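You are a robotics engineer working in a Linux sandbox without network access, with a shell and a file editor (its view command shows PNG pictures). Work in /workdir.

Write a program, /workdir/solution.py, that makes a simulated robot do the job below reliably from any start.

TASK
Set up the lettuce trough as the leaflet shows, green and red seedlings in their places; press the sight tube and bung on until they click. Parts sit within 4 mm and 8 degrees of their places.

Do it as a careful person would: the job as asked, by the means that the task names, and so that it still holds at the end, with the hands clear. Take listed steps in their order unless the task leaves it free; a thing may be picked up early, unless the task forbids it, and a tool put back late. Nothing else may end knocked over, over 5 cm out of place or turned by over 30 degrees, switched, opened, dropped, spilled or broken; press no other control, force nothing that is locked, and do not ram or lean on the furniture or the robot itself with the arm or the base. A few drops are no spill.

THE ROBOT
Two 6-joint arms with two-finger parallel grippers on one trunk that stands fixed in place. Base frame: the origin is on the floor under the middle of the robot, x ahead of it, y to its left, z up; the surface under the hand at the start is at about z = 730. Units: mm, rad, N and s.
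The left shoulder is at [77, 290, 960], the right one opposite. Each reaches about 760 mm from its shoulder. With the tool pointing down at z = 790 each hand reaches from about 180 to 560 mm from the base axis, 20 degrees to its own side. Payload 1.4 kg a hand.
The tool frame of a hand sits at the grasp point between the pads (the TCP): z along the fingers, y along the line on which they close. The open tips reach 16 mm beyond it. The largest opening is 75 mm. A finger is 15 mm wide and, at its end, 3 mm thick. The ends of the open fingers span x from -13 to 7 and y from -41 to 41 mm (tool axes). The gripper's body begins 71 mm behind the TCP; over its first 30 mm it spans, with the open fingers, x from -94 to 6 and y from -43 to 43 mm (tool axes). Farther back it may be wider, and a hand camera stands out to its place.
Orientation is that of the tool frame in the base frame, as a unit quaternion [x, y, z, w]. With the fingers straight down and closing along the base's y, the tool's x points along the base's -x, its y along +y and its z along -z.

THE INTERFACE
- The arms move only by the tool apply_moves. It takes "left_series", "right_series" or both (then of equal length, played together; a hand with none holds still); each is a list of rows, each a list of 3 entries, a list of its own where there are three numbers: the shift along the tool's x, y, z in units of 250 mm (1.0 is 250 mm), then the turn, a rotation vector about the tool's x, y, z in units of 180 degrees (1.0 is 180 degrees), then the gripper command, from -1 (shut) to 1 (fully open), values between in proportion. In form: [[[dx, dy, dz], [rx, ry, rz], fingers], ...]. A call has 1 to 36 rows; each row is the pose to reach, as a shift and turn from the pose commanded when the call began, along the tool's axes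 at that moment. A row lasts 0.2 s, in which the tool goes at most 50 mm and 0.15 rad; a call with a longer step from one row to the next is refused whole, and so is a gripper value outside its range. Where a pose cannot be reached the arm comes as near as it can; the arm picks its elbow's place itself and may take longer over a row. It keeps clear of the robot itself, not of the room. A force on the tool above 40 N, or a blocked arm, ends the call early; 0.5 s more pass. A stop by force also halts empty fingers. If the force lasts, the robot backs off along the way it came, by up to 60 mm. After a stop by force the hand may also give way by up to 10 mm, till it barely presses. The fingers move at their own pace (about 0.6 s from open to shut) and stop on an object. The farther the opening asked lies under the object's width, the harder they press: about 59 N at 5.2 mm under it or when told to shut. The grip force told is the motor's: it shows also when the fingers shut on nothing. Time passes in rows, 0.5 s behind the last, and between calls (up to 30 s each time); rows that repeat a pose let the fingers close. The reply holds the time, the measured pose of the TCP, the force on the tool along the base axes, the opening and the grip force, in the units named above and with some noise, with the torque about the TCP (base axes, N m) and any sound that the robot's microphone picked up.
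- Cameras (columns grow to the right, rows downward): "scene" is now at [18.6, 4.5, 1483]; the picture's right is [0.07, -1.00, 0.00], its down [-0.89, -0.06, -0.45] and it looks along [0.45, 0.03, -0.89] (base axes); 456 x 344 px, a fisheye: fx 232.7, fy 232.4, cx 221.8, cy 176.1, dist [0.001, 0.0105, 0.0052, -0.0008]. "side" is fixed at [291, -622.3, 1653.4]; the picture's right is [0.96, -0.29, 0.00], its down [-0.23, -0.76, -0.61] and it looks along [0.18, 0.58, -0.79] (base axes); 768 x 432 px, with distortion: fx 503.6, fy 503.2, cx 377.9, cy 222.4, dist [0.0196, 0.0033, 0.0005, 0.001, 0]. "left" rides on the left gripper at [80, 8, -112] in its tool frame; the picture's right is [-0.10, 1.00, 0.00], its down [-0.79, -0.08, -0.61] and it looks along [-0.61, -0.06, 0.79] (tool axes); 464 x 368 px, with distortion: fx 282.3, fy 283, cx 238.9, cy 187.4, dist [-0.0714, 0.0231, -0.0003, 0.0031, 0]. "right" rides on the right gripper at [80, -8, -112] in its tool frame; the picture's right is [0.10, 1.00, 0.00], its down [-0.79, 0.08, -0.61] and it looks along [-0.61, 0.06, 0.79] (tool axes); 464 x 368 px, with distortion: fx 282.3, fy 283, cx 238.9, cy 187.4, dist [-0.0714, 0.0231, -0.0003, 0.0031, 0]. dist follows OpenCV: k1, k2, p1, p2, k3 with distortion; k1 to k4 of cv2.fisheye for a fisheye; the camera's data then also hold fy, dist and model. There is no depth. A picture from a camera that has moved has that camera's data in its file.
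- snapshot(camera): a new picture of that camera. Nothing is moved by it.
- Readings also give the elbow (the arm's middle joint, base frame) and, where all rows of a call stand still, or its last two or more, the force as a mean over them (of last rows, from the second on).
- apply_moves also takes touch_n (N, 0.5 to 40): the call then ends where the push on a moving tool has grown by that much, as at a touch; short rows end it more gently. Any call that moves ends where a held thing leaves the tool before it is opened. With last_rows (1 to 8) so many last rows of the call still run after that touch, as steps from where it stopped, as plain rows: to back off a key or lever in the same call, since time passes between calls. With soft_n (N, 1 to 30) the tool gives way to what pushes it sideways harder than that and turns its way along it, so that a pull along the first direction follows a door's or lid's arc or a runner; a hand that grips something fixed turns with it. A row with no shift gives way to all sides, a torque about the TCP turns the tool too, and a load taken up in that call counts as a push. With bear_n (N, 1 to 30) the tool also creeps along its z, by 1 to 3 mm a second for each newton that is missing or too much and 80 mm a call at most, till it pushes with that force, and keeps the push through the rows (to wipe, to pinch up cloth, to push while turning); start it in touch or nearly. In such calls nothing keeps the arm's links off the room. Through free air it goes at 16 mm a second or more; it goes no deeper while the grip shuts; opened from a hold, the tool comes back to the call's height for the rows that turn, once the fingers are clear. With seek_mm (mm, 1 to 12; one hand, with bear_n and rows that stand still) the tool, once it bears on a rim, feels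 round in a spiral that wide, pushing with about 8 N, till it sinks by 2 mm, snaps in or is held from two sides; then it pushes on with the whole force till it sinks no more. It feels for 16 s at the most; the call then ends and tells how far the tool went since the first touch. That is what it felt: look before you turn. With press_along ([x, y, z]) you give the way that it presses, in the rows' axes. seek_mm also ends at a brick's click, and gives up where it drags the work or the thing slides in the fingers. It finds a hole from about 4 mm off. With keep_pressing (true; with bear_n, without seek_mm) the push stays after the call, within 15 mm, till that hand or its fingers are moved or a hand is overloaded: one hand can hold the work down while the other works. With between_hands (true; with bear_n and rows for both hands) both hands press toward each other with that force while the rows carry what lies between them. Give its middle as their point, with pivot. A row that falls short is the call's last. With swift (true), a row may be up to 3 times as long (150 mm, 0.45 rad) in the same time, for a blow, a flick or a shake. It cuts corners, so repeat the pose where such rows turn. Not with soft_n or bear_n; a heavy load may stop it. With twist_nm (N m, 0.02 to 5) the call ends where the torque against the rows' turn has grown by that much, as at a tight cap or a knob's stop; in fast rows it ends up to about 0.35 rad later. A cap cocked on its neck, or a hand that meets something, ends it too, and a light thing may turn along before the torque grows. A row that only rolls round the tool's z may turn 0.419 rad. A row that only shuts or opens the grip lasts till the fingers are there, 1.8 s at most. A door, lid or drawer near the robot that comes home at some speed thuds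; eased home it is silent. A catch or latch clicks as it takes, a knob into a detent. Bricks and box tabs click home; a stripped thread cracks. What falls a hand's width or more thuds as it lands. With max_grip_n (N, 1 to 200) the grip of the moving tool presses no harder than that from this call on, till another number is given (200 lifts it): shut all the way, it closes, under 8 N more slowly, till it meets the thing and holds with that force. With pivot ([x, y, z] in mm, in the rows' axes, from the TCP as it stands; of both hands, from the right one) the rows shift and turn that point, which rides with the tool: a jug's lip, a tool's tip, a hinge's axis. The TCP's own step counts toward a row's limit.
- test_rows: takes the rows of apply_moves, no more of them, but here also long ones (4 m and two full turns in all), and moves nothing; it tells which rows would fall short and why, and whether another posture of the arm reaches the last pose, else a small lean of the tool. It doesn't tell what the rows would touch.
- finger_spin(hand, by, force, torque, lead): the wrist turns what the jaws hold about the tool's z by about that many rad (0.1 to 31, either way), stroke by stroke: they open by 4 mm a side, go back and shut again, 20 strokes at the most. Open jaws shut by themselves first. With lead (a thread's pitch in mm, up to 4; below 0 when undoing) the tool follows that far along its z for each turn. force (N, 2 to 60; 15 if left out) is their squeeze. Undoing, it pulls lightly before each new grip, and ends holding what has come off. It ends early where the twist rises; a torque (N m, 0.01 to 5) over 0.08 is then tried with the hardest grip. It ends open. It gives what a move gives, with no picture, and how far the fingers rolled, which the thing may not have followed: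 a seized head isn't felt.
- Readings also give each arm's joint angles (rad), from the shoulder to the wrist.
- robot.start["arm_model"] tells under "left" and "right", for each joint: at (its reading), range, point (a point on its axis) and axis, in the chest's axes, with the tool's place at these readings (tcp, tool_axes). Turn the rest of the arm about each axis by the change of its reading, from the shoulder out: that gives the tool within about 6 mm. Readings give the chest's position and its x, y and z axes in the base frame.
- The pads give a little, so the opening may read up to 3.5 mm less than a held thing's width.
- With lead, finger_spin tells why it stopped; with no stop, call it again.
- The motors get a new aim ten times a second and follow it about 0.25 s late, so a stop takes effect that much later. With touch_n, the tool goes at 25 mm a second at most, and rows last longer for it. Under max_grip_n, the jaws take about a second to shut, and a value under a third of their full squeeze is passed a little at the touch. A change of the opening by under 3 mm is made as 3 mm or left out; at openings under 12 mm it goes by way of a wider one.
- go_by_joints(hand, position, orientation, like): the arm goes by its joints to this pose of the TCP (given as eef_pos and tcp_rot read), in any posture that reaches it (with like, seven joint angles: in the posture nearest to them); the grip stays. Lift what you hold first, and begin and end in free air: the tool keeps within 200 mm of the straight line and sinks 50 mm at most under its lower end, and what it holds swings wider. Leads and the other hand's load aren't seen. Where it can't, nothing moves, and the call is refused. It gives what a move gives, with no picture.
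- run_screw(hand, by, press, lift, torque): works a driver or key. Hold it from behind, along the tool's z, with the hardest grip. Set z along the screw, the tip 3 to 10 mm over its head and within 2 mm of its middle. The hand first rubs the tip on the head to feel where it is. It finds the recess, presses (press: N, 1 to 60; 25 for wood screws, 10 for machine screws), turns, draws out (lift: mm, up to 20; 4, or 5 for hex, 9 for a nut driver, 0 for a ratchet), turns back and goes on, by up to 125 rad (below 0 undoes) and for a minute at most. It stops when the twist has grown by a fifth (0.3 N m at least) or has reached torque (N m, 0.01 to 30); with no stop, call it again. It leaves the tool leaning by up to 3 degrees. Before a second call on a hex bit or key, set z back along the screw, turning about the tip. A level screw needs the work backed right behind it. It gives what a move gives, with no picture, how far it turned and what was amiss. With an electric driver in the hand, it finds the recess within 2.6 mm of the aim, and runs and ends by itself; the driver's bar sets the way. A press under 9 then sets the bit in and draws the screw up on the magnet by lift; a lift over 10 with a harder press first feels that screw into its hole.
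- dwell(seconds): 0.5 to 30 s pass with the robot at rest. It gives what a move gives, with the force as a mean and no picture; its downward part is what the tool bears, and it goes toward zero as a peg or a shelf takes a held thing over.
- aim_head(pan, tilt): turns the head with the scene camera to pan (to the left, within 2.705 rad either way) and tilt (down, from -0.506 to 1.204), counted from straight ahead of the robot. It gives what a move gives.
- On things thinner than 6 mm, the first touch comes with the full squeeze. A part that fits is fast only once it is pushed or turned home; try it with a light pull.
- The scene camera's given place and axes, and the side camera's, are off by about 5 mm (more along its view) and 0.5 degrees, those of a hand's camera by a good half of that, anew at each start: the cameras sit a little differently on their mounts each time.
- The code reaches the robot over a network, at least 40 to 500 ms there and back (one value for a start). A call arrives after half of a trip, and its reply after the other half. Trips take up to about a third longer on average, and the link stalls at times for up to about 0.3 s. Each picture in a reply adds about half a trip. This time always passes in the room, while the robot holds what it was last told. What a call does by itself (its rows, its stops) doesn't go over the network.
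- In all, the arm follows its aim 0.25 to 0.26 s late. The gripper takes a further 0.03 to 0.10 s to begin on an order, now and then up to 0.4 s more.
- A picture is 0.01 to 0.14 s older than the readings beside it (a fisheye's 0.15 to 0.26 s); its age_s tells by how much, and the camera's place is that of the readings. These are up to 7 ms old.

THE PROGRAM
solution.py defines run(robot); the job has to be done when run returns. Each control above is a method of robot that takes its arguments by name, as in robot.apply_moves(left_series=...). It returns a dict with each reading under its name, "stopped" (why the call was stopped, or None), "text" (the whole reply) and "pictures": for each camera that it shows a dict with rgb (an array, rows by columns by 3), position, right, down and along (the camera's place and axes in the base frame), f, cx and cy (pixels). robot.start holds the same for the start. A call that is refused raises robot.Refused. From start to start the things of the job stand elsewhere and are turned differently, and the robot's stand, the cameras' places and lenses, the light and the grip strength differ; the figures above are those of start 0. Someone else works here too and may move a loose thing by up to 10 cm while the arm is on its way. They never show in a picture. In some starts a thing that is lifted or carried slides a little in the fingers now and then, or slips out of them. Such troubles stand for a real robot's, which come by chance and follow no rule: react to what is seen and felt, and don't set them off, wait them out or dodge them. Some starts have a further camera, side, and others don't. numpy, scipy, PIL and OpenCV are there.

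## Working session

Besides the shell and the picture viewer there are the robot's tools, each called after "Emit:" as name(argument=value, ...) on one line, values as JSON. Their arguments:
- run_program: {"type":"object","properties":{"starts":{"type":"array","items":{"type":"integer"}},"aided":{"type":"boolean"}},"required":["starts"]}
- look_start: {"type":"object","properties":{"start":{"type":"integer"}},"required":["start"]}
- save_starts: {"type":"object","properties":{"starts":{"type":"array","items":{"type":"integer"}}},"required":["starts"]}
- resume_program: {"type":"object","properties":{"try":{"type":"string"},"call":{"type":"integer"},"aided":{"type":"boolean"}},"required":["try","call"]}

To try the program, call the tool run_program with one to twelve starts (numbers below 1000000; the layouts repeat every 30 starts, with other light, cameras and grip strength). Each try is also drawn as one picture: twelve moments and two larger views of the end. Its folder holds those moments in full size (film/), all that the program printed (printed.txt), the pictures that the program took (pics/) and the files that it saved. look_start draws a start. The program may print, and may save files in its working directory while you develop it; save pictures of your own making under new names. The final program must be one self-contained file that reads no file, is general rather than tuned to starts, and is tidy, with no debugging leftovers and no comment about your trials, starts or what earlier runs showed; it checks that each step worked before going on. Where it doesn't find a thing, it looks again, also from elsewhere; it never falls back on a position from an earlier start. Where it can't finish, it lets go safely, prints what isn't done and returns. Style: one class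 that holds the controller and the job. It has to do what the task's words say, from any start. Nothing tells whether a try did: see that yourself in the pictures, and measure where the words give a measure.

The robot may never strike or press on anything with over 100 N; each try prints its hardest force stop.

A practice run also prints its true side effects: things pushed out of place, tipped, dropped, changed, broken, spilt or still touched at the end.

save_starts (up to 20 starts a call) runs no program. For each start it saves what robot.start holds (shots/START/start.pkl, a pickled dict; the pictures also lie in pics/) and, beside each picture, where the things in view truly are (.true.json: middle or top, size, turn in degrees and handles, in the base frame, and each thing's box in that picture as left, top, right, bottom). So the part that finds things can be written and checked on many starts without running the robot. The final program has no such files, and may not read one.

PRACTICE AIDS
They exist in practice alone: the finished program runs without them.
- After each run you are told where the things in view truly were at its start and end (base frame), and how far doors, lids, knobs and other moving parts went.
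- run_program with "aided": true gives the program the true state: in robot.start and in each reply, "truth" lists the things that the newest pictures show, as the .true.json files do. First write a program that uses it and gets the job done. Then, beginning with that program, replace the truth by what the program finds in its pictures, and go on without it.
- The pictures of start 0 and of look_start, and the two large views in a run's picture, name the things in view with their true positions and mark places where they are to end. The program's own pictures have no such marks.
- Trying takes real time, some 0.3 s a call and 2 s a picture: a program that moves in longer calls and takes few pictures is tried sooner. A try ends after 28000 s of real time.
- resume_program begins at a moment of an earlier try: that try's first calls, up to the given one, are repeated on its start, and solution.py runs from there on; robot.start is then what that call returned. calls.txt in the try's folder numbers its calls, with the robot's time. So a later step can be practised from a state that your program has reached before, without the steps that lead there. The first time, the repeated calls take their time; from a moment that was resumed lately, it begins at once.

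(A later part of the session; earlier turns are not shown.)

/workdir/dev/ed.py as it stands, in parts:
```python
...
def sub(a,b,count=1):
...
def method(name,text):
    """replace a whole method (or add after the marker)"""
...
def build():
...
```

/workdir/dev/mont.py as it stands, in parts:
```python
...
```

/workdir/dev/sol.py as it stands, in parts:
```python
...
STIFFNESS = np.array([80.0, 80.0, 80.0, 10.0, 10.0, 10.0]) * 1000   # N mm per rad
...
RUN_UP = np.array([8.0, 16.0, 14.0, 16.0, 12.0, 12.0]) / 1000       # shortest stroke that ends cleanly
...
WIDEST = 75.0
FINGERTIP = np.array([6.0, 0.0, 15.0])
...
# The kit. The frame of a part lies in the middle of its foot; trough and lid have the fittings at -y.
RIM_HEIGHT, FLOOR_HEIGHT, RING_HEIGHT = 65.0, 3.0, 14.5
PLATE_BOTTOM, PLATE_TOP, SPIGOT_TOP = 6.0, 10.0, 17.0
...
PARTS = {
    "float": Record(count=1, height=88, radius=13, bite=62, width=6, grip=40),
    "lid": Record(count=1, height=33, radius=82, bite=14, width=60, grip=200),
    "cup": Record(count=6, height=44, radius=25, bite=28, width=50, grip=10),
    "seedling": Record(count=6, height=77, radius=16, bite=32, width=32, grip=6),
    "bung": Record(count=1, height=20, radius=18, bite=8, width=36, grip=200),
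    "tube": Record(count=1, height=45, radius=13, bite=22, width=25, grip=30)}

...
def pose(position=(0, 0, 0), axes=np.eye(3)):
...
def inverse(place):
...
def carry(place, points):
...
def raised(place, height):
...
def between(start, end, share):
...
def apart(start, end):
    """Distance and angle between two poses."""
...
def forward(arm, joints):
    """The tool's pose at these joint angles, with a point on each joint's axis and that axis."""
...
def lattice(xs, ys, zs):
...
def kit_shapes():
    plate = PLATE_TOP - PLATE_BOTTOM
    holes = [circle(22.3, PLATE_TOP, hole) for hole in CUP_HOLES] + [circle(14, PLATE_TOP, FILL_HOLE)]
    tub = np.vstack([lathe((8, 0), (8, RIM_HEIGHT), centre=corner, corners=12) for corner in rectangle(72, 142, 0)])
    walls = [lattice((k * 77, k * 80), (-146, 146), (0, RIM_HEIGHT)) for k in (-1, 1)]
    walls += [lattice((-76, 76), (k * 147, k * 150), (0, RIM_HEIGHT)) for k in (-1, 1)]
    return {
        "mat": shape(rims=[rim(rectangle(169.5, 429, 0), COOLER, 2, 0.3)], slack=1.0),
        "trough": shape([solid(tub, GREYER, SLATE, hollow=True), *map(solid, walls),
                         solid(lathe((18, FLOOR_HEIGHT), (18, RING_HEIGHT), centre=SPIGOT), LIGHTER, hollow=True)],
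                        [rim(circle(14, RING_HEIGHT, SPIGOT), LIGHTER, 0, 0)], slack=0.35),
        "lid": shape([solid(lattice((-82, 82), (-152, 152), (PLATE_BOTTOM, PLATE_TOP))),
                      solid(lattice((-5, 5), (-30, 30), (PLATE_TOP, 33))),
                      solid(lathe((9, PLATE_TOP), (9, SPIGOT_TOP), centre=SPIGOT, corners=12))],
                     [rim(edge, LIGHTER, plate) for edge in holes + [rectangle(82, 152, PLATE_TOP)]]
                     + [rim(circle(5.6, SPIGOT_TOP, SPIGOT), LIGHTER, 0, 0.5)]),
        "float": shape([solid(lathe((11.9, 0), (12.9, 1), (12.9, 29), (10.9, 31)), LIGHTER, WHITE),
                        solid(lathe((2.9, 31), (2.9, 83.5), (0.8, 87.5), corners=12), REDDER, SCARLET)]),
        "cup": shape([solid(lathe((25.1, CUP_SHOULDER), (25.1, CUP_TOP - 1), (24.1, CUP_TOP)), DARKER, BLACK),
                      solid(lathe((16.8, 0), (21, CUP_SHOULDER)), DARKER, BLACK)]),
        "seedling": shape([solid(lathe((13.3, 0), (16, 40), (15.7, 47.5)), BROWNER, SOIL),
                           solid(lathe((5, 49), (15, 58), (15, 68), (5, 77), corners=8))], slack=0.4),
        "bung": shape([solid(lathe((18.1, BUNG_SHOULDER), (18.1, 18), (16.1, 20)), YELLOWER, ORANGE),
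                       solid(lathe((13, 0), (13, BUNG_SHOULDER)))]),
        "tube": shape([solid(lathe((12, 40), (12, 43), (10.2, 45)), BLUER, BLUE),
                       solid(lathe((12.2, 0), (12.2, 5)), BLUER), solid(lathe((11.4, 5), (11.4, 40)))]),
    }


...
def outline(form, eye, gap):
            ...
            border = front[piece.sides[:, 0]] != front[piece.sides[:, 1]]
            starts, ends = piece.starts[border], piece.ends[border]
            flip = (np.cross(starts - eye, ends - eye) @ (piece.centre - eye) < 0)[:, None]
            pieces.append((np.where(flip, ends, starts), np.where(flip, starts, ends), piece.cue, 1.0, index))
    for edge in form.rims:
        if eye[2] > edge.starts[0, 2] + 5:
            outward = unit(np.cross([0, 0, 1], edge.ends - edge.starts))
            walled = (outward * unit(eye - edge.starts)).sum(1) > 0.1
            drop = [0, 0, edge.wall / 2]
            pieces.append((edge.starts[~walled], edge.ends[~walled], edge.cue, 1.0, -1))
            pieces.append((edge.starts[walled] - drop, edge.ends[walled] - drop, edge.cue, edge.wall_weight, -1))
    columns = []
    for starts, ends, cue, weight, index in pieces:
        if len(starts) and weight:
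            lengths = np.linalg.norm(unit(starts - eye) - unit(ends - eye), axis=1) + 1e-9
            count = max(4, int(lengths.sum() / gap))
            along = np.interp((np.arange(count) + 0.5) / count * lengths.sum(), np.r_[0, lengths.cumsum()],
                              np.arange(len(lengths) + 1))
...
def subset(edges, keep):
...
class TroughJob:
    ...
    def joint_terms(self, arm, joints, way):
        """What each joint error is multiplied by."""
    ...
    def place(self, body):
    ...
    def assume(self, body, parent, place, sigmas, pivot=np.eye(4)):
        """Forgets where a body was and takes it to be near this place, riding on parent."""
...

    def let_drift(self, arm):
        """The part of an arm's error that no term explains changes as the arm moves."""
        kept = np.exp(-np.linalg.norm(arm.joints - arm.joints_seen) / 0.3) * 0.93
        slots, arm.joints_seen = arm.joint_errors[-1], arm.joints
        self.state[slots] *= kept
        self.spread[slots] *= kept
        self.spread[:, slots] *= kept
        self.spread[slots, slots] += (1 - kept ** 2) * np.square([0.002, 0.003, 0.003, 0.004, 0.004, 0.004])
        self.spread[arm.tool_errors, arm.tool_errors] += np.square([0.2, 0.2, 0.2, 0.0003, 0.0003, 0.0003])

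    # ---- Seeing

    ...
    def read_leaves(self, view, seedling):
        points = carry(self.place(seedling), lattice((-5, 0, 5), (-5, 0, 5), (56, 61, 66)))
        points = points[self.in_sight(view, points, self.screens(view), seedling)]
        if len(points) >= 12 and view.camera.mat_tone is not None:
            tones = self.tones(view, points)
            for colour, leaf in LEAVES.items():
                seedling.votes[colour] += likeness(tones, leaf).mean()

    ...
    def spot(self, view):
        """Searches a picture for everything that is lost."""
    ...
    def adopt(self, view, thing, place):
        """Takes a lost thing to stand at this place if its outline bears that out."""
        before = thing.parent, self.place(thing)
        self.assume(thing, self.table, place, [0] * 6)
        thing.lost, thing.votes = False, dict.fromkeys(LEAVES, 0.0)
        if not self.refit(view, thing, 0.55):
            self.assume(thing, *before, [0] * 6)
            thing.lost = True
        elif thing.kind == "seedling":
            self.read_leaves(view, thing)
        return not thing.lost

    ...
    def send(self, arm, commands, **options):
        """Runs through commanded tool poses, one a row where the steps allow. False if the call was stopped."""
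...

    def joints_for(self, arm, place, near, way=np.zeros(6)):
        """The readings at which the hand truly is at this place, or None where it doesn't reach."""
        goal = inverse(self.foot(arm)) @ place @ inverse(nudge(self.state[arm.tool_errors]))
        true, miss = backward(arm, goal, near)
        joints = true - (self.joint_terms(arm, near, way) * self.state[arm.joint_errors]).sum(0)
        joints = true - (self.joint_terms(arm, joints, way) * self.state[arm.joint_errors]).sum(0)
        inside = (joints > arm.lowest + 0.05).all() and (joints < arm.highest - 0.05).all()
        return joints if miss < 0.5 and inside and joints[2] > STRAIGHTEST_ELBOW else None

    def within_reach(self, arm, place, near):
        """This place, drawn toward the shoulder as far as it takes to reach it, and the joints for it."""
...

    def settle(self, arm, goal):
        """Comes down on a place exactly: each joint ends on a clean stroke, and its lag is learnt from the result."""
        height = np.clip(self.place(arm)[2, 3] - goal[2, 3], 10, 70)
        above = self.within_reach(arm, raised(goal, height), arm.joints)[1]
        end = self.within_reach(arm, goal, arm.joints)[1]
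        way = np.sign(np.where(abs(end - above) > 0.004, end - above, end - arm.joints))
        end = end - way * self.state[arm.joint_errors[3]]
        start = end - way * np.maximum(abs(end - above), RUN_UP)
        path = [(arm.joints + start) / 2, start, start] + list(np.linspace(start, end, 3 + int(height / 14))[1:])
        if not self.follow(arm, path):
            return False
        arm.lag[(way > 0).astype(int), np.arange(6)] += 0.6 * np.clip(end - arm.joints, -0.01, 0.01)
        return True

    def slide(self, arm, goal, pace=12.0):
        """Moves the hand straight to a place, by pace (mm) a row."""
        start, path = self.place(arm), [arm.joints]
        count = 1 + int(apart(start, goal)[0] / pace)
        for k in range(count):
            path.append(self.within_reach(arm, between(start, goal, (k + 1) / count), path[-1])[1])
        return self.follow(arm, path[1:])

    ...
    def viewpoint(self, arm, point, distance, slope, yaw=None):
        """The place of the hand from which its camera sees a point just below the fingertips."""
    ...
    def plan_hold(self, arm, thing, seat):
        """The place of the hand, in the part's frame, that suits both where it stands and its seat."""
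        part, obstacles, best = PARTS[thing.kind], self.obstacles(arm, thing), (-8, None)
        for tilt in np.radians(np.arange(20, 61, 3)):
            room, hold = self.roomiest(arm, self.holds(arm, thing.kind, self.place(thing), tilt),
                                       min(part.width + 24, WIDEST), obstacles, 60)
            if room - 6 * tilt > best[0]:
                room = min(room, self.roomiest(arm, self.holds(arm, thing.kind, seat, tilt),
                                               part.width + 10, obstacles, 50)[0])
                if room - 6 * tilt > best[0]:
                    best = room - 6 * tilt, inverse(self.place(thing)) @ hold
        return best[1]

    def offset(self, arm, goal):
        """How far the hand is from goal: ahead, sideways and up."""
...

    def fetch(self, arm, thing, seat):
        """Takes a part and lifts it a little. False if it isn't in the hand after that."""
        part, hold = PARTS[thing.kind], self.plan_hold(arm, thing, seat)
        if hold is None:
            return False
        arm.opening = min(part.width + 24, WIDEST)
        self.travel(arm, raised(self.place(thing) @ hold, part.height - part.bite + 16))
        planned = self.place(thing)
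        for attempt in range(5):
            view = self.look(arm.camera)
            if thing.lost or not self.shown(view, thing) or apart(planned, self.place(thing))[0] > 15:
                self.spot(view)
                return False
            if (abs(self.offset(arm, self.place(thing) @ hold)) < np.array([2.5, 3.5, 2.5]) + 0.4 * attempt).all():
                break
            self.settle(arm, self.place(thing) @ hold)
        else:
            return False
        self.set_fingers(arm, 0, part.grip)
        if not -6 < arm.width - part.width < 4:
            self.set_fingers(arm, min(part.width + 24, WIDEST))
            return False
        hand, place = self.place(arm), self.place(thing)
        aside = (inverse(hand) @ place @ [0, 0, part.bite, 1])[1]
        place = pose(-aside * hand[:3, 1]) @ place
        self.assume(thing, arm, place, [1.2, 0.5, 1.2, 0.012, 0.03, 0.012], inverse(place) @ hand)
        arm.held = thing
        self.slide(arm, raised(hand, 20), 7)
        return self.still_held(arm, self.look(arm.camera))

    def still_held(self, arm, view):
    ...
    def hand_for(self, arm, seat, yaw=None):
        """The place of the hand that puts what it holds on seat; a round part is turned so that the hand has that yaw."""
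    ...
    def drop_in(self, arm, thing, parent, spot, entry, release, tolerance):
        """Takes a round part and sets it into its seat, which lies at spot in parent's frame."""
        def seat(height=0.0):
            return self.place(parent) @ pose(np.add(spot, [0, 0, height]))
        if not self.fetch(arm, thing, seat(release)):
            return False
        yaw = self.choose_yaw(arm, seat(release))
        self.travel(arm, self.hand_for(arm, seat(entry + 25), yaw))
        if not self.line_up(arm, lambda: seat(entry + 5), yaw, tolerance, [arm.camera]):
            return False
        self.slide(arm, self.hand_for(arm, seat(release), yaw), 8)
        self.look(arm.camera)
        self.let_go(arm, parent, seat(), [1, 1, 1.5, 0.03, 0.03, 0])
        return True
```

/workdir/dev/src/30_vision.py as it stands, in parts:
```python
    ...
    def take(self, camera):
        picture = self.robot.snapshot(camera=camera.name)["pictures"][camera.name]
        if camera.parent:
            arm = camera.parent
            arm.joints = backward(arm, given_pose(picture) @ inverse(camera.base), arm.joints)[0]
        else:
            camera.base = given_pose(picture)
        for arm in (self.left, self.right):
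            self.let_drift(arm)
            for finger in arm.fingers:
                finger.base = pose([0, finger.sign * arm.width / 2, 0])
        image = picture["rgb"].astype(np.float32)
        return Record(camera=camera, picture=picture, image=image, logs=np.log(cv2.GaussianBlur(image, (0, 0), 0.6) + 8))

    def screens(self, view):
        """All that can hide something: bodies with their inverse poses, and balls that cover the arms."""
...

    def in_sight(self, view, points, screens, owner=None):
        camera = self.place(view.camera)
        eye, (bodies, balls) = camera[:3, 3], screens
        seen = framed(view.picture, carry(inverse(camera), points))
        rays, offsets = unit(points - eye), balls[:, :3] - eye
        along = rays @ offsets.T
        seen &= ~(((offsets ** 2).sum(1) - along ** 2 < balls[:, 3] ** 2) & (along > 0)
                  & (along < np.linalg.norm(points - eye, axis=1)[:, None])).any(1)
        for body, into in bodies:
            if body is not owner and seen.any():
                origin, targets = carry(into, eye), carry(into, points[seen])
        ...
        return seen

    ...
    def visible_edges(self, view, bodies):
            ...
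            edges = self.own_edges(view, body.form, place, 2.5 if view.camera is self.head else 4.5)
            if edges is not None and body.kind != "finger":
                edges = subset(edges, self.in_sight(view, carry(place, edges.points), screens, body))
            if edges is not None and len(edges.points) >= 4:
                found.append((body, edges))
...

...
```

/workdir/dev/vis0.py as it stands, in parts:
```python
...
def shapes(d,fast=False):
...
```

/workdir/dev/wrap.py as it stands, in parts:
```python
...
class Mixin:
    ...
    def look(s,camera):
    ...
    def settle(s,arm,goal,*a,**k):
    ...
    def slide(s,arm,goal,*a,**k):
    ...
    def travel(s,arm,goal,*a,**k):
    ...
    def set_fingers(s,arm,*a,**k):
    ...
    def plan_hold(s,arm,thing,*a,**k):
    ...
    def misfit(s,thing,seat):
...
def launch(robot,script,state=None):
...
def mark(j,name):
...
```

View /tmp/a.png

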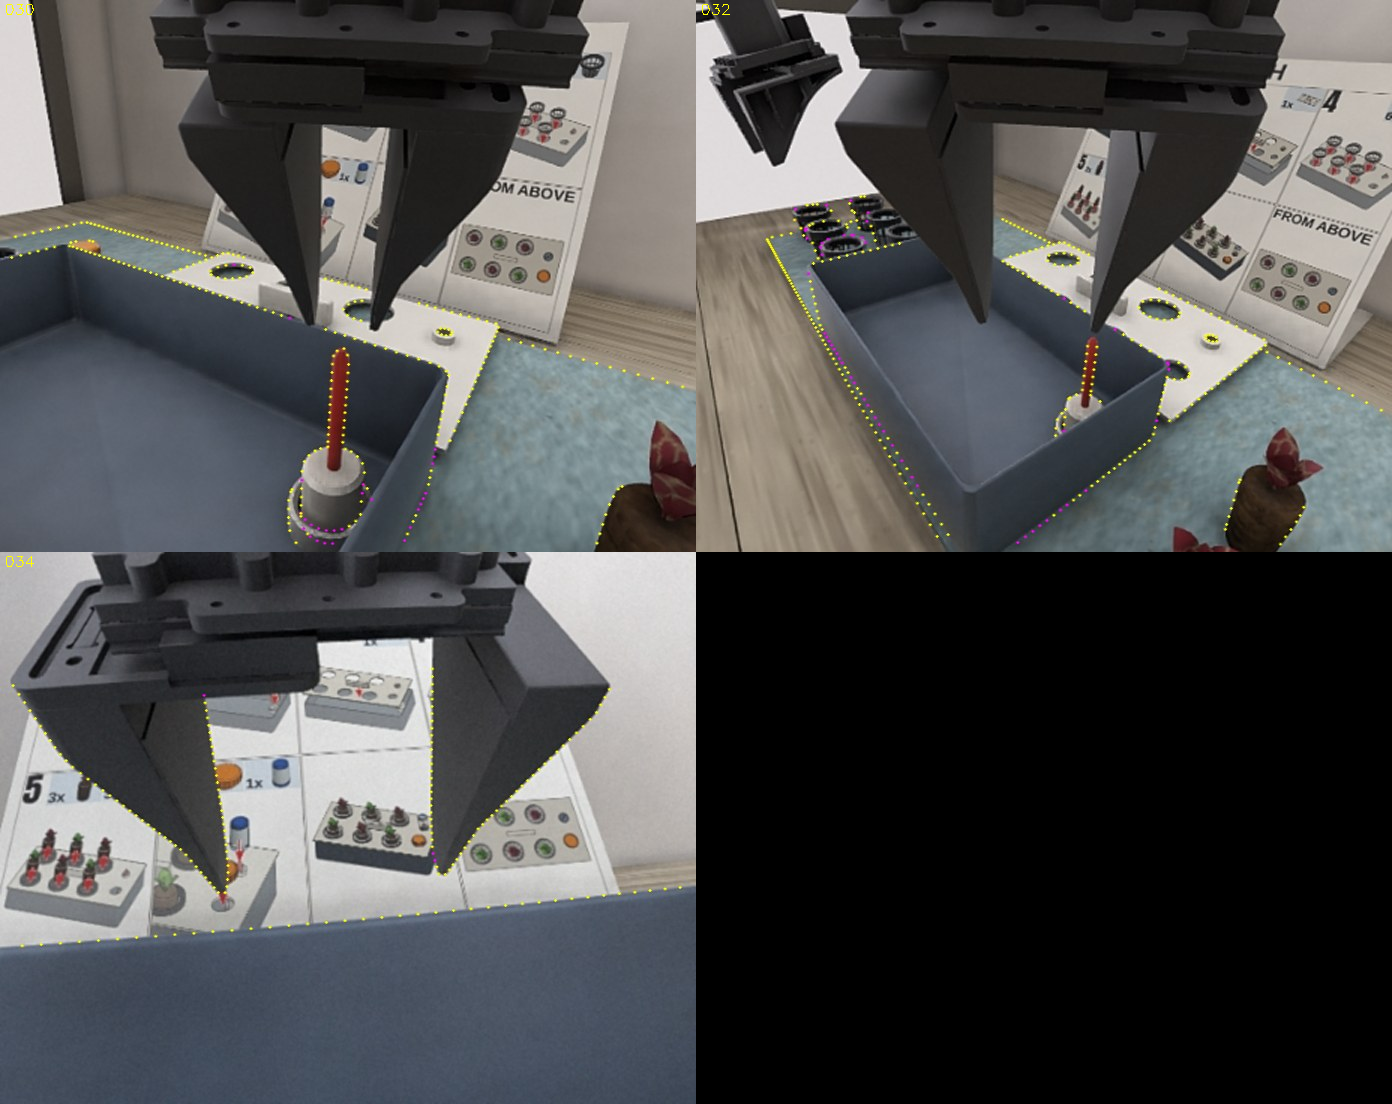

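```bash
cd /workdir/dev; tail -5 ../runs/010_start8/calls.txt | cut -c1-200; python3 - <<'E'
from ed import *
sub('65.0, 3.0, 14.5','65.0, 4.0, 14.5')
method('follow','''
    def follow(self, arm, path, push=None, **options):
        """Moves through joint readings. The commands lead by what friction takes, and ease off at the end.

        A push (N) is a force that the hand keeps up on the way; without one, the lags are learnt from the result.
        """
        lead, stroke, idle, commands = np.zeros(6), np.zeros(6), np.zeros(6), []
        middle, half = arm.lag.mean(0), (arm.lag[1] - arm.lag[0]) / 2
        force = np.array([0, 0, PARTS[arm.held.kind].weight if arm.held else 0]) + (0 if push is None else push)
        for before, joints in zip([arm.joints] + path, path):
            step = joints - before
            moving = abs(step) > 0.0008
            stroke = np.where(moving & (step * lead <= 0), 0, stroke) + abs(step)
            lead, idle = np.where(moving, np.sign(step), lead), np.where(moving, 0, idle + 1)
            tool, points, axes = forward(arm, joints)
            rest = joints + middle + np.cross(axes, carry(tool, FINGERTIP) - points) @ force / STIFFNESS
            commands.append(rest + lead * half)
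        arm.way = np.where(lead == 0, arm.way, lead)
        if not self.send(arm, [forward(arm, joints)[0] for joints in commands + commands[-1:] * 2 + [rest]], **options):
            return False
        if push is None:
            clean = (stroke > 0.9 * RUN_UP) & (idle == 0)
            arm.lag[(lead > 0).astype(int), np.arange(6)] += 0.5 * clean * np.clip(path[-1] - arm.joints, -0.012, 0.012)
        return True
''')
sub('''        if not self.follow(arm, path):
            return False
        arm.lag[(way > 0).astype(int), np.arange(6)] += 0.6 * np.clip(end - arm.joints, -0.01, 0.01)
        return True
''','''        return self.follow(arm, path)
''')
sub('each joint ends on a clean stroke, and its lag is learnt from the result.','each joint ends on a stroke that is long enough not to stick.')
sub('def slide(self, arm, goal, pace=12.0):','def slide(self, arm, goal, pace=12.0, push=None):')
sub('''(k + 1) / count), path[-1])[1])
        return self.follow(arm, path[1:])''','''(k + 1) / count), path[-1])[1])
        return self.follow(arm, path[1:], push)''')
sub('''        self.assume(thing, self.table, place, [0] * 6)
        thing.lost, thing.votes''','''        self.assume(thing, self.table, raised(place, self.place(self.table)[2, 3] - place[2, 3]), [0] * 6)
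        thing.lost, thing.votes''')
sub('width=6, grip=40)','width=6, grip=40, weight=0.1, hover=45)')
sub('width=60, grip=200)','width=60, grip=200, weight=1.5, hover=68)')
sub('width=50, grip=10)','width=50, grip=10, weight=0.1, hover=35)')
sub('width=32, grip=6)','width=32, grip=6, weight=0.1, hover=58)')
sub('width=36, grip=200)','width=36, grip=200, weight=0.1, hover=35)')
sub('width=25, grip=30)','width=25, grip=30, weight=0.1, hover=40)')
sub('min(part.width + 24, WIDEST), obstacles, 60)','min(part.width + 24, WIDEST), obstacles, part.hover)')
sub('def fetch(self, arm, thing, seat):','def fetch(self, arm, thing, seat, watchers=()):')
sub('raised(self.place(thing) @ hold, part.height - part.bite + 16))','raised(self.place(thing) @ hold, part.hover))')
sub('''            view = self.look(arm.camera)
            if thing.lost or not self.shown(view, thing) or apart(planned, self.place(thing))[0] > 15:
                self.spot(view)
''','''            views = [self.look(camera) for camera in (*watchers, arm.camera)]
            shown = any(self.shown(view, thing) for view in views)
            if thing.lost or not shown or apart(planned, self.place(thing))[0] > 15:
                self.spot(views[-1])
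''')
sub('self.slide(arm, raised(hand, 20), 7)','self.slide(arm, raised(hand, 20), 7, np.zeros(3))')
sub('self.slide(arm, self.hand_for(arm, seat(release), yaw), 8)','self.slide(arm, self.hand_for(arm, seat(release), yaw), 8, np.zeros(3))')
build()
E
cat > /workdir/solution.py <<'E'
import sys
sys.path.insert(0,'/workdir/dev')
from wrap import *
def script(j):
    j.right.opening=75;j.travel(j.right,j.viewpoint(j.right,carry(j.place(j.trough),[20,-110,70]),280,.6,.7));j.look(j.right.camera)
    seat=j.place(j.trough)@pose([0,0,RIM_HEIGHT-PLATE_BOTTOM])
    if j.fetch(j.left,j.lid,seat,[j.right.camera]):
        j.look(j.right.camera);mark(j,'lidheld')
        j.travel(j.left,j.hand_for(j.left,raised(seat,50)))
        j.look(j.right.camera);j.look(j.left.camera);j.look(j.head);mark(j,'lidover')
        j.settle(j.left,j.hand_for(j.left,raised(seat,36)));j.look(j.right.camera);j.misfit(j.lid,seat);mark(j,'lidover2')
def run(robot): launch(robot,script,'/workdir/runs/010_start8/float.pkl')
E
```

```text
30 60.1 s snapshot
31 63.8 s apply_moves
32 64.0 s snapshot
33 70.2 s apply_moves
34 70.4 s snapshot
```

Emit:
resume_program(try="010_start8", call=32, aided=true)

```text
start 8: the program ran to its end; ended at 87 s after 16 calls; force stops 0; side effects: none; picture: runs/011_start8/film.png
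truly, at the start (base frame, mm): lettuce trough middle [488.0, 30.0, 773.0], turned -90.0 degrees; level float middle [645.0, -205.0, 783.0], turned -90.0 degrees; trough lid middle [662.0, 30.0, 755.0], turned -90.0 degrees; net cup middle [465.0, 265.0, 761.0], turned -90.0 degrees; green lettuce seedling middle [465.0, -280.0, 777.0], turned -90.0 degrees; net cup middle [465.0, 340.0, 761.0], turned -90.0 degrees; red lettuce seedling middle [465.0, -205.0, 777.0], turned -40.0 degrees; net cup middle [465.0, 415.0, 761.0], turned -90.0 degrees; green lettuce seedling middle [545.0, -280.0, 777.0], turned 10.0 degrees; net cup middle [545.0, 265.0, 761.0], turned -90.0 degrees; red lettuce seedling middle [465.0, -355.0, 777.0], turned 60.0 degrees; net cup middle [545.0, 340.0, 761.0], turned -90.0 degrees; green lettuce seedling middle [545.0, -355.0, 777.0], turned 110.0 degrees; net cup middle [545.0, 415.0, 761.0], turned -90.0 degrees; red lettuce seedling middle [545.0, -205.0, 777.0], turned 160.0 degrees; sight tube middle [645.0, -280.0, 762.0], turned -90.0 degrees
truly, at the end (base frame, mm): lettuce trough middle [488.0, 30.0, 773.0], turned -90.0 degrees; level float middle [519.0, -88.0, 787.0], turned -75.0 degrees; trough lid middle [662.0, 29.0, 755.0], turned -90.0 degrees; net cup middle [465.0, 265.0, 761.0], turned -90.0 degrees; green lettuce seedling middle [465.0, -280.0, 777.0], turned -90.0 degrees; net cup middle [465.0, 340.0, 761.0], turned -90.0 degrees; red lettuce seedling middle [465.0, -205.0, 777.0], turned -40.0 degrees; net cup middle [465.0, 415.0, 761.0], turned -90.0 degrees; green lettuce seedling middle [545.0, -280.0, 777.0], turned 10.0 degrees; net cup middle [545.0, 265.0, 761.0], turned -90.0 degrees; red lettuce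 seedling middle [465.0, -355.0, 777.0], turned 60.0 degrees; net cup middle [545.0, 340.0, 761.0], turned -90.0 degrees; green lettuce seedling middle [545.0, -355.0, 777.0], turned 110.0 degrees; net cup middle [545.0, 415.0, 761.0], turned -90.0 degrees; red lettuce seedling middle [545.0, -205.0, 777.0], turned 160.0 degrees; sight tube middle [645.0, -280.0, 762.0], turned -90.0 degrees
#33 t67 travel right [ 433.  -144.7  907.9] off [0.4 0.7 0.1] w 74.9
#34 t67 look right jump [-0.4 -0.5  0.2] 0.3 trou121:0.79 cup13:0.77 cup9:0.22 fing64:0.94 fing67:0.93  | float true [  31. -118.   48.] tilt 0 err [-0.7 -0.2 -0.3] lean 0.1
#34 t67 PLAN lid [672.7  26.7 739.7] yaw -0 tilt 50 room 12 real 3
#35 t73 travel left [665.1  26.7 835.9] off [-0.7  1.6  2.3] w 74.9
#36 t73 look right jump [ 0.   0.3 -0.1] 0.1 trou113:0.78 cup13:0.77 cup9:0.22 fing64:0.88 fing67:0.94  | lid true [174.   0.  16.] tilt 0 err [-0.4 -0.8  0.5] lean 0.0
#37 t73 look left jump [-0.8 -1.2  3.1] 0.2 fing66:0.97 fing63:1.00  | lid true [174.   0.  16.] tilt 0 err [-0.4 -0.8  0.5] lean 0.0
#38 t77 settle left off [0.4 0.2 2.7] ang 0.5 lag [[-6, -19, -13, -19, -9, -11], [7, 20, 19, 13, 13, 9]]
#39 t77 look right jump [ 0.1  0.3 -0.2] 0.1 cup13:0.77 cup9:0.11 fing64:0.88 fing67:0.96  | lid true [174.   0.  16.] tilt 0 err [-0.4 -0.8  0.5] lean 0.0
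#40 t77 look left jump [0.8 0.  0.6] 0.1 fing66:0.00 fing63:0.00  | lid true [174.   0.  16.] tilt 0 err [-0.4 -0.8  0.5] lean 0.0
#41 t81 settle left off [ 0.3 -0.7  2.9] ang 0.1 lag [[-6, -19, -13, -25, -9, -11], [7, 20, 24, 13, 14, 9]]
#42 t81 look right jump [ 0.1  0.3 -0.2] 0.1 trou111:0.78 cup13:0.77 cup9:0.11 fing64:0.86 fing67:0.94  | lid true [174.   0.  16.] tilt 0 err [-0.4 -0.8  0.5] lean 0.0
#43 t81 look left jump [0.8 0.2 0.7] 0.1 fing66:0.02 fing63:0.00  | lid true [174.   0.  16.] tilt 0 err [-0.4 -0.8  0.5] lean 0.0
#44 t84 settle left off [-0.4 -0.7  0.6] ang 0.2 lag [[-6, -19, -13, -27, -9, -13], [7, 21, 24, 13, 15, 9]]
#45 t84 look right jump [ 0.1  0.3 -0.2] 0.1 trou111:0.78 cup13:0.77 cup9:0.22 fing64:0.83 fing67:0.94  | lid true [174.   0.  16.] tilt 0 err [-0.4 -0.8  0.5] lean 0.0
#46 t84 look left jump [1.  0.3 0.9] 0.1 fing66:0.00 fing63:0.00  | lid true [174.   0.  16.] tilt 0 err [-0.4 -0.8  0.5] lean 0.0
#47 t86 fingers (0, 200) w 69.5 f 54.3
#48 t87 fingers (75.0,) w 74.9 f 0.1
real 24 sim 87 calls 48
```

```bash
cd /workdir/dev; python3 ov.py 11 36,37,45,46
```

```text
(no output)
```

View /tmp/a.png

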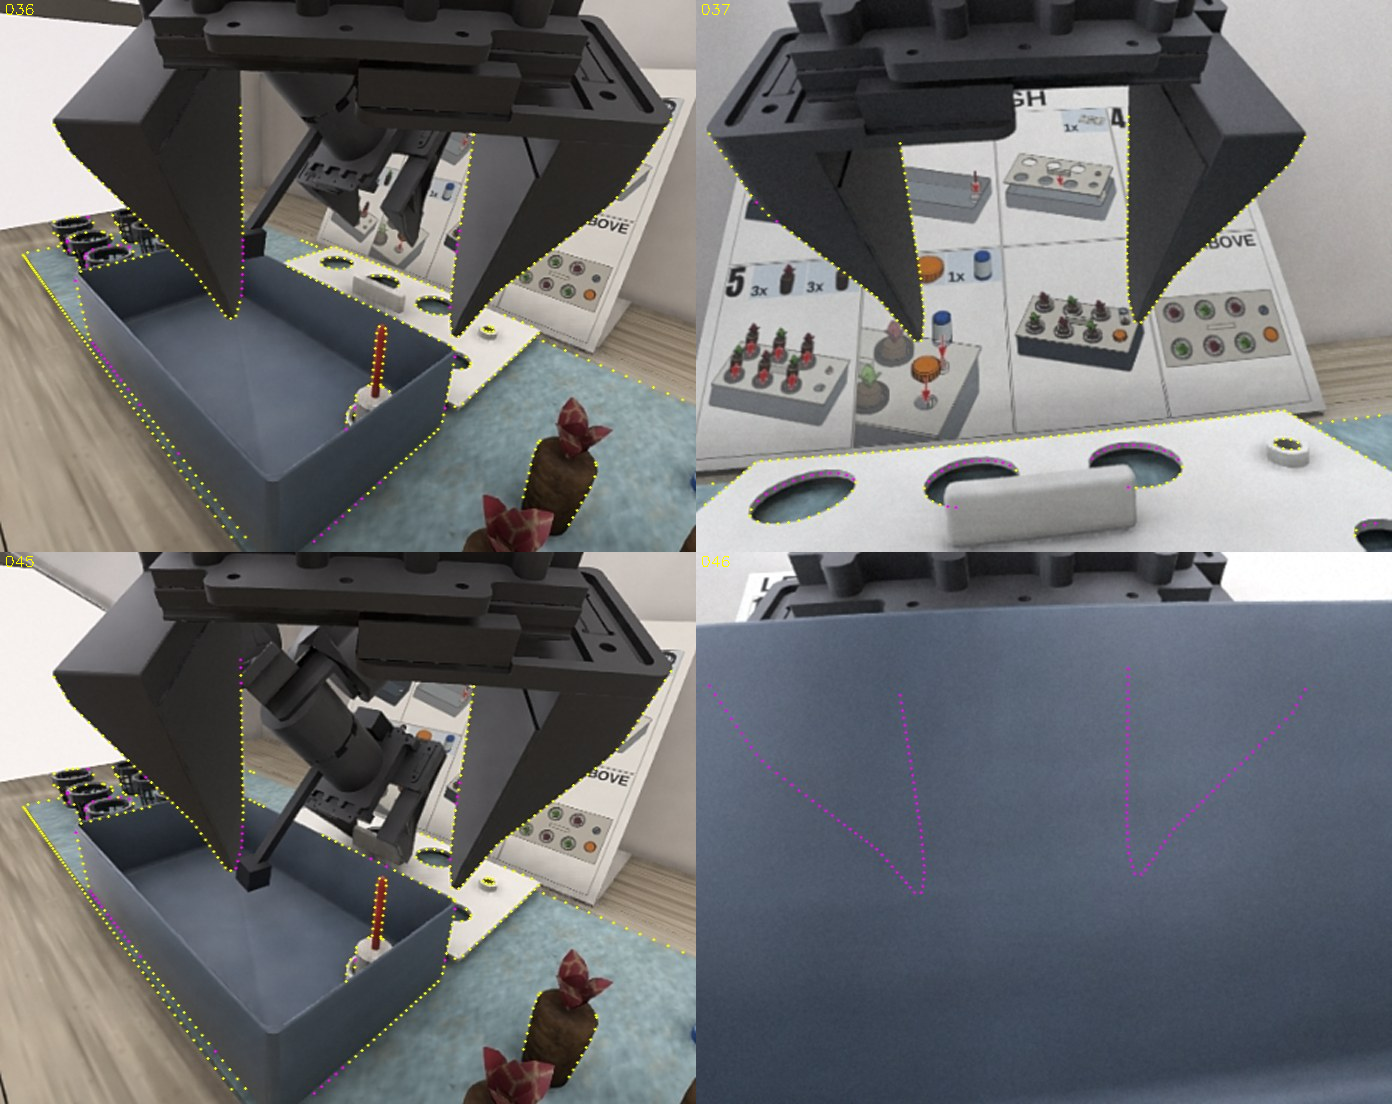

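```bash
cd /workdir/dev; python3 - <<'E'
from ed import *
sub('lattice((-5, 5), (-30, 30), (PLATE_TOP, 33))','lattice((-5, 5), (-35, 35), (PLATE_TOP, 33))')
sub('width=60, grip=200, weight=1.5, hover=68','width=70, grip=200, weight=1.5, hover=62')
sub('''            drop = [0, 0, edge.wall / 2]
''','''            # Close by, the foot of the wall shows as an edge of its own; from afar it blurs with the top.
            close = edge.wall > 0.8 * gap * np.linalg.norm(eye - edge.starts.mean(0))
            drop = [0, 0, edge.wall if close else edge.wall / 2]
''')
method('let_drift','''
    def let_drift(self, arm):
        """The part of an arm's error that no term explains changes as the arm moves."""
        kept = np.exp(-np.linalg.norm(arm.joints - arm.joints_seen) / 0.3)
        slots, arm.joints_seen = arm.joint_errors[-1], arm.joints
        self.state[slots] *= kept
        self.spread[slots] *= kept
        self.spread[:, slots] *= kept
        self.spread[slots, slots] += (1 - kept ** 2) * np.square([0.002, 0.003, 0.003, 0.004, 0.004, 0.004]) + 0.0007 ** 2
        self.spread[arm.tool_errors, arm.tool_errors] += np.square([0.2, 0.2, 0.2, 0.0003, 0.0003, 0.0003])
''')
sub('''            if edges is not None and body.kind != "finger":
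                edges = subset(edges, self.in_sight(view, carry(place, edges.points), screens, body))
''','''            if edges is not None:
                spared = [*body.parent.fingers, body.parent.palm] if body.kind == "finger" else [body]
                edges = subset(edges, self.in_sight(view, carry(place, edges.points), screens, spared))
''')
sub('def in_sight(self, view, points, screens, owner=None):','def in_sight(self, view, points, screens, spared=()):')
sub('if body is not owner and seen.any():','if body not in spared and seen.any():')
sub('self.screens(view), seedling)]','self.screens(view), [seedling])]')
method('settle','''
    def settle(self, arm, goal):
        """Comes down on a place exactly: each joint that has to move ends on a stroke too long to stick in."""
        height = np.clip(self.place(arm)[2, 3] - goal[2, 3], 10, 70)
        above = self.within_reach(arm, raised(goal, height), arm.joints)[1]
        end = self.within_reach(arm, goal, arm.joints)[1]
        sinks, backlash = abs(end - above) > 0.004, self.state[arm.joint_errors[3]]
        way = np.sign(np.where(sinks, end - above, end - arm.joints))
        right = ~sinks & (abs(end - arm.way * backlash - arm.joints) < 0.0012)
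        end = np.where(right, arm.joints, end - way * backlash)
        start = np.where(right, end, end - way * np.maximum(abs(end - above), RUN_UP))
        path = [(arm.joints + start) / 2, start, start] + list(np.linspace(start, end, 3 + int(height / 14))[1:])
        return self.follow(arm, path)
''')
method('slide','''
    def slide(self, arm, goal, pace=12.0, push=None):
        """Moves the hand straight to a place, by pace (mm) a row."""
        start, path = self.place(arm), [arm.joints]
        count = 1 + int(apart(start, goal)[0] / pace)
        for k in range(count):
            path.append(self.within_reach(arm, between(start, goal, (k + 1) / count), path[-1])[1])
        way = np.where(abs(path[-1] - arm.joints) > 0.004, np.sign(path[-1] - arm.joints), arm.way)
        return self.follow(arm, [joints - way * self.state[arm.joint_errors[3]] for joints in path[1:]], push)
''')
sub('def joints_for(self, arm, place, near, way=np.zeros(6)):','def joints_for(self, arm, place, near):')
sub('self.joint_terms(arm, near, way)','self.joint_terms(arm, near, np.zeros(6))')
sub('self.joint_terms(arm, joints, way) * self.state[arm.joint_errors]).sum(0)\n        inside','self.joint_terms(arm, joints, np.zeros(6)) * self.state[arm.joint_errors]).sum(0)\n        inside')
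method('fetch','''
    def close_in(self, arm, thing, hold, cameras):
        """Brings the open fingers round a part, looking on the way. False if it isn't where it was thought to be."""
        part, planned = PARTS[thing.kind], self.place(thing)
        spare = (arm.opening - part.width) / 2
        self.travel(arm, raised(planned @ hold, part.hover))
        for attempt in range(7):
            views = [self.look(camera) for camera in cameras]
            if not any(self.shown(view, thing) for view in views) or apart(planned, self.place(thing))[0] > 15:
                self.spot(views[-1])
                return False
            goal = self.place(thing) @ hold
            ahead, aside, up = self.offset(arm, goal)
            if max(abs(ahead), abs(up), abs(aside) - 1) < 2.5 + 0.3 * attempt:
                return True
            if spare > 8:
                self.settle(arm, goal)
            elif abs(aside) < 0.8 + 0.15 * attempt and up > part.hover - 8:
                self.slide(arm, goal)
            elif up > 6:
                self.settle(arm, raised(goal, part.hover))
            else:
                return abs(ahead) < 5
        return False

    def fetch(self, arm, thing, seat, watchers=()):
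        """Takes a part and lifts it a little. False if it isn't in the hand after that."""
        part, hold = PARTS[thing.kind], self.plan_hold(arm, thing, seat)
        opening = arm.opening = min(part.width + 24, WIDEST)
        if hold is None or not self.close_in(arm, thing, hold, [*watchers, arm.camera]):
            return False
        self.set_fingers(arm, 0, part.grip)
        if not -6 < arm.width - part.width < 4:
            self.set_fingers(arm, opening)
            return False
        hand, place = self.place(arm), self.place(thing)
        aside = (inverse(hand) @ place @ [0, 0, part.bite, 1])[1]
        place = pose(-aside * hand[:3, 1]) @ place
        self.assume(thing, arm, place, [1.2, 0.5, 1.2, 0.012, 0.03, 0.012], inverse(place) @ hand)
        arm.held = thing
        self.slide(arm, raised(hand, 20), 7, np.zeros(3))
        return all(self.still_held(arm, self.look(camera)) for camera in (*watchers, arm.camera))
''')
build()
E
cat > /workdir/solution.py <<'E'
import sys
sys.path.insert(0,'/workdir/dev')
from wrap import *
def script(j):
    j.shapes=kit_shapes()
    for t in j.things: t.form=j.shapes[t.kind]
    j.right.opening=75;j.travel(j.right,j.viewpoint(j.right,carry(j.place(j.trough),[20,-110,70]),280,.6,.7));j.look(j.right.camera)
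    seat=j.place(j.trough)@pose([0,0,RIM_HEIGHT-PLATE_BOTTOM])
    if j.fetch(j.left,j.lid,seat,[j.right.camera]):
        mark(j,'lidheld')
        j.travel(j.left,j.hand_for(j.left,raised(seat,50)))
        j.look(j.right.camera);j.look(j.left.camera);j.look(j.head);mark(j,'lidover')
        j.settle(j.left,j.hand_for(j.left,raised(seat,36)));j.look(j.right.camera);j.misfit(j.lid,seat);mark(j,'lidover2')
def run(robot): launch(robot,script,'/workdir/runs/010_start8/float.pkl')
E
```

```text
(no output)
```

Emit:
resume_program(try="010_start8", call=32, aided=true)

```text
start 8: the program ran to its end; ended at 91 s after 18 calls; force stops 0; side effects: trough lid is still touched; picture: runs/012_start8/film.png
truly, at the start (base frame, mm): lettuce trough middle [488.0, 30.0, 773.0], turned -90.0 degrees; level float middle [645.0, -205.0, 783.0], turned -90.0 degrees; trough lid middle [662.0, 30.0, 755.0], turned -90.0 degrees; net cup middle [465.0, 265.0, 761.0], turned -90.0 degrees; green lettuce seedling middle [465.0, -280.0, 777.0], turned -90.0 degrees; net cup middle [465.0, 340.0, 761.0], turned -90.0 degrees; red lettuce seedling middle [465.0, -205.0, 777.0], turned -40.0 degrees; net cup middle [465.0, 415.0, 761.0], turned -90.0 degrees; green lettuce seedling middle [545.0, -280.0, 777.0], turned 10.0 degrees; net cup middle [545.0, 265.0, 761.0], turned -90.0 degrees; red lettuce seedling middle [465.0, -355.0, 777.0], turned 60.0 degrees; net cup middle [545.0, 340.0, 761.0], turned -90.0 degrees; green lettuce seedling middle [545.0, -355.0, 777.0], turned 110.0 degrees; net cup middle [545.0, 415.0, 761.0], turned -90.0 degrees; red lettuce seedling middle [545.0, -205.0, 777.0], turned 160.0 degrees; sight tube middle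 [645.0, -280.0, 762.0], turned -90.0 degrees
truly, at the end (base frame, mm): lettuce trough middle [488.0, 30.0, 773.0], turned -90.0 degrees; level float middle [519.0, -88.0, 787.0], turned -75.0 degrees; trough lid middle [487.0, 31.0, 848.0], turned -90.0 degrees; net cup middle [465.0, 265.0, 761.0], turned -90.0 degrees; green lettuce seedling middle [465.0, -280.0, 777.0], turned -90.0 degrees; net cup middle [465.0, 340.0, 761.0], turned -90.0 degrees; red lettuce seedling middle [465.0, -205.0, 777.0], turned -40.0 degrees; net cup middle [465.0, 415.0, 761.0], turned -90.0 degrees; green lettuce seedling middle [545.0, -280.0, 777.0], turned 10.0 degrees; net cup middle [545.0, 265.0, 761.0], turned -90.0 degrees; red lettuce seedling middle [465.0, -355.0, 777.0], turned 60.0 degrees; net cup middle [545.0, 340.0, 761.0], turned -90.0 degrees; green lettuce seedling middle [545.0, -355.0, 777.0], turned 110.0 degrees; net cup middle [545.0, 415.0, 761.0], turned -90.0 degrees; red lettuce seedling middle [545.0, -205.0, 777.0], turned 160.0 degrees; sight tube middle [645.0, -280.0, 762.0], turned -90.0 degrees
#33 t67 travel right [ 433.  -144.7  907.9] off [0.3 0.6 0.1] w 74.9
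#34 t67 look right jump [-0.4 -0.4  0.2] 0.3 trou121:0.79 cup13:0.77 cup9:0.22 fing64:0.94 fing67:0.93  | float true [  31. -118.   48.] tilt 0 err [-0.7 -0.2 -0.3] lean 0.1
#34 t67 PLAN lid [672.7  26.7 739.7] yaw -0 tilt 50 room 12 real 3
#35 t73 travel left [665.1  26.7 829.9] off [-0.8  0.9  2.1] w 74.9
#36 t73 look right jump [0.1 0.2 0. ] 0.1 trou113:0.80 cup13:0.77 cup9:0.22 fing64:0.88 fing67:0.94  | lid true [174.   0.  16.] tilt 0 err [-0.4 -0.7  0.5] lean 0.0
#37 t73 look left jump [-1.  -1.1  2.5] 0.0 fing66:0.97 fing63:1.00  | lid true [174.   0.  16.] tilt 0 err [-0.4 -0.8  0.5] lean 0.0
#38 t77 slide left off [-2.3  0.9 -1.8] F [0.6, -0.3, -0.5] w 74.9
#39 t77 look right jump [0.2 0.3 0. ] 0.1 trou111:0.79 cup13:0.77 cup9:0.22 fing64:0.86 fing67:0.94  | lid true [174.   0.  16.] tilt 0 err [-0.4 -0.8  0.5] lean 0.0
#40 t77 look left jump [ 0.6 -0.5  0.6] 0.1   | lid true [174.   0.  16.] tilt 0 err [-0.4 -0.8  0.5] lean 0.0
#41 t79 fingers (0, 200) w 69.5 f 54.0
#42 t81 slide left off [ -4.1   1.5 -13. ] F [1.7, -0.9, -2.7] w 69.5
#43 t81 look right jump [0.2 0.3 0.2] 0.1 lid41:1.00 cup13:0.77 cup9:0.22 fing64:0.89 fing67:0.96  | lid true [170.   2.  22.] tilt 1 err [-0.9 -0.4  0.4] lean 1.7
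#44 t81 look left jump [0.8 0.4 0.4] 0.1   | lid true [170.   2.  22.] tilt 1 err [-0.1 -0.1  0.9] lean 1.6
MARK lidheld call 44
#45 t86 travel left [489.2  28.  875.3] off [-1.5 -0.1 -7.7] w 69.5
#46 t86 look right jump [ 0.3  0.2 -0.4] 0.1 trou86:0.77 lid167:0.89 cup4:0.75 fing64:0.67 fing67:0.96  | lid true [ -2.   3. 117.] tilt 1 err [-1.7 -1.3  0.6] lean 1.0
#47 t86 look left jump [1.4 0.9 0.6] 0.3 floa20:0.55 lid172:0.99  | lid true [ -2.   3. 117.] tilt 1 err [-0.3  0.1  0.5] lean 1.0
#48 t86 look scene jump [ 0.7 -0.3  0.3] 0.1 lid39:0.96  | lid true [ -2.   3. 117.] tilt 1 err [-0.5  0.2  0.4] lean 1.0
MARK lidover call 48
#49 t90 settle left off [-2.   0.6 -3.2] ang 1.0 lag [[-6, -19, -13, -23, -9, -9], [6, 18, 13, 13, 14, 12]]
#50 t90 look right jump [ 0.1  0.4 -0.1] 0.1 trou83:0.78 lid185:0.89 fing64:0.67 fing67:0.97  | lid true [  0.   1. 109.] tilt 1 err [-2.  -1.  -0.2] lean 0.8
#50 t90 misfit lid [-2.2  0.2 33.6] lean 0.8 yaw -0.6
MARK lidover2 call 50
real 31 sim 90 calls 50
```

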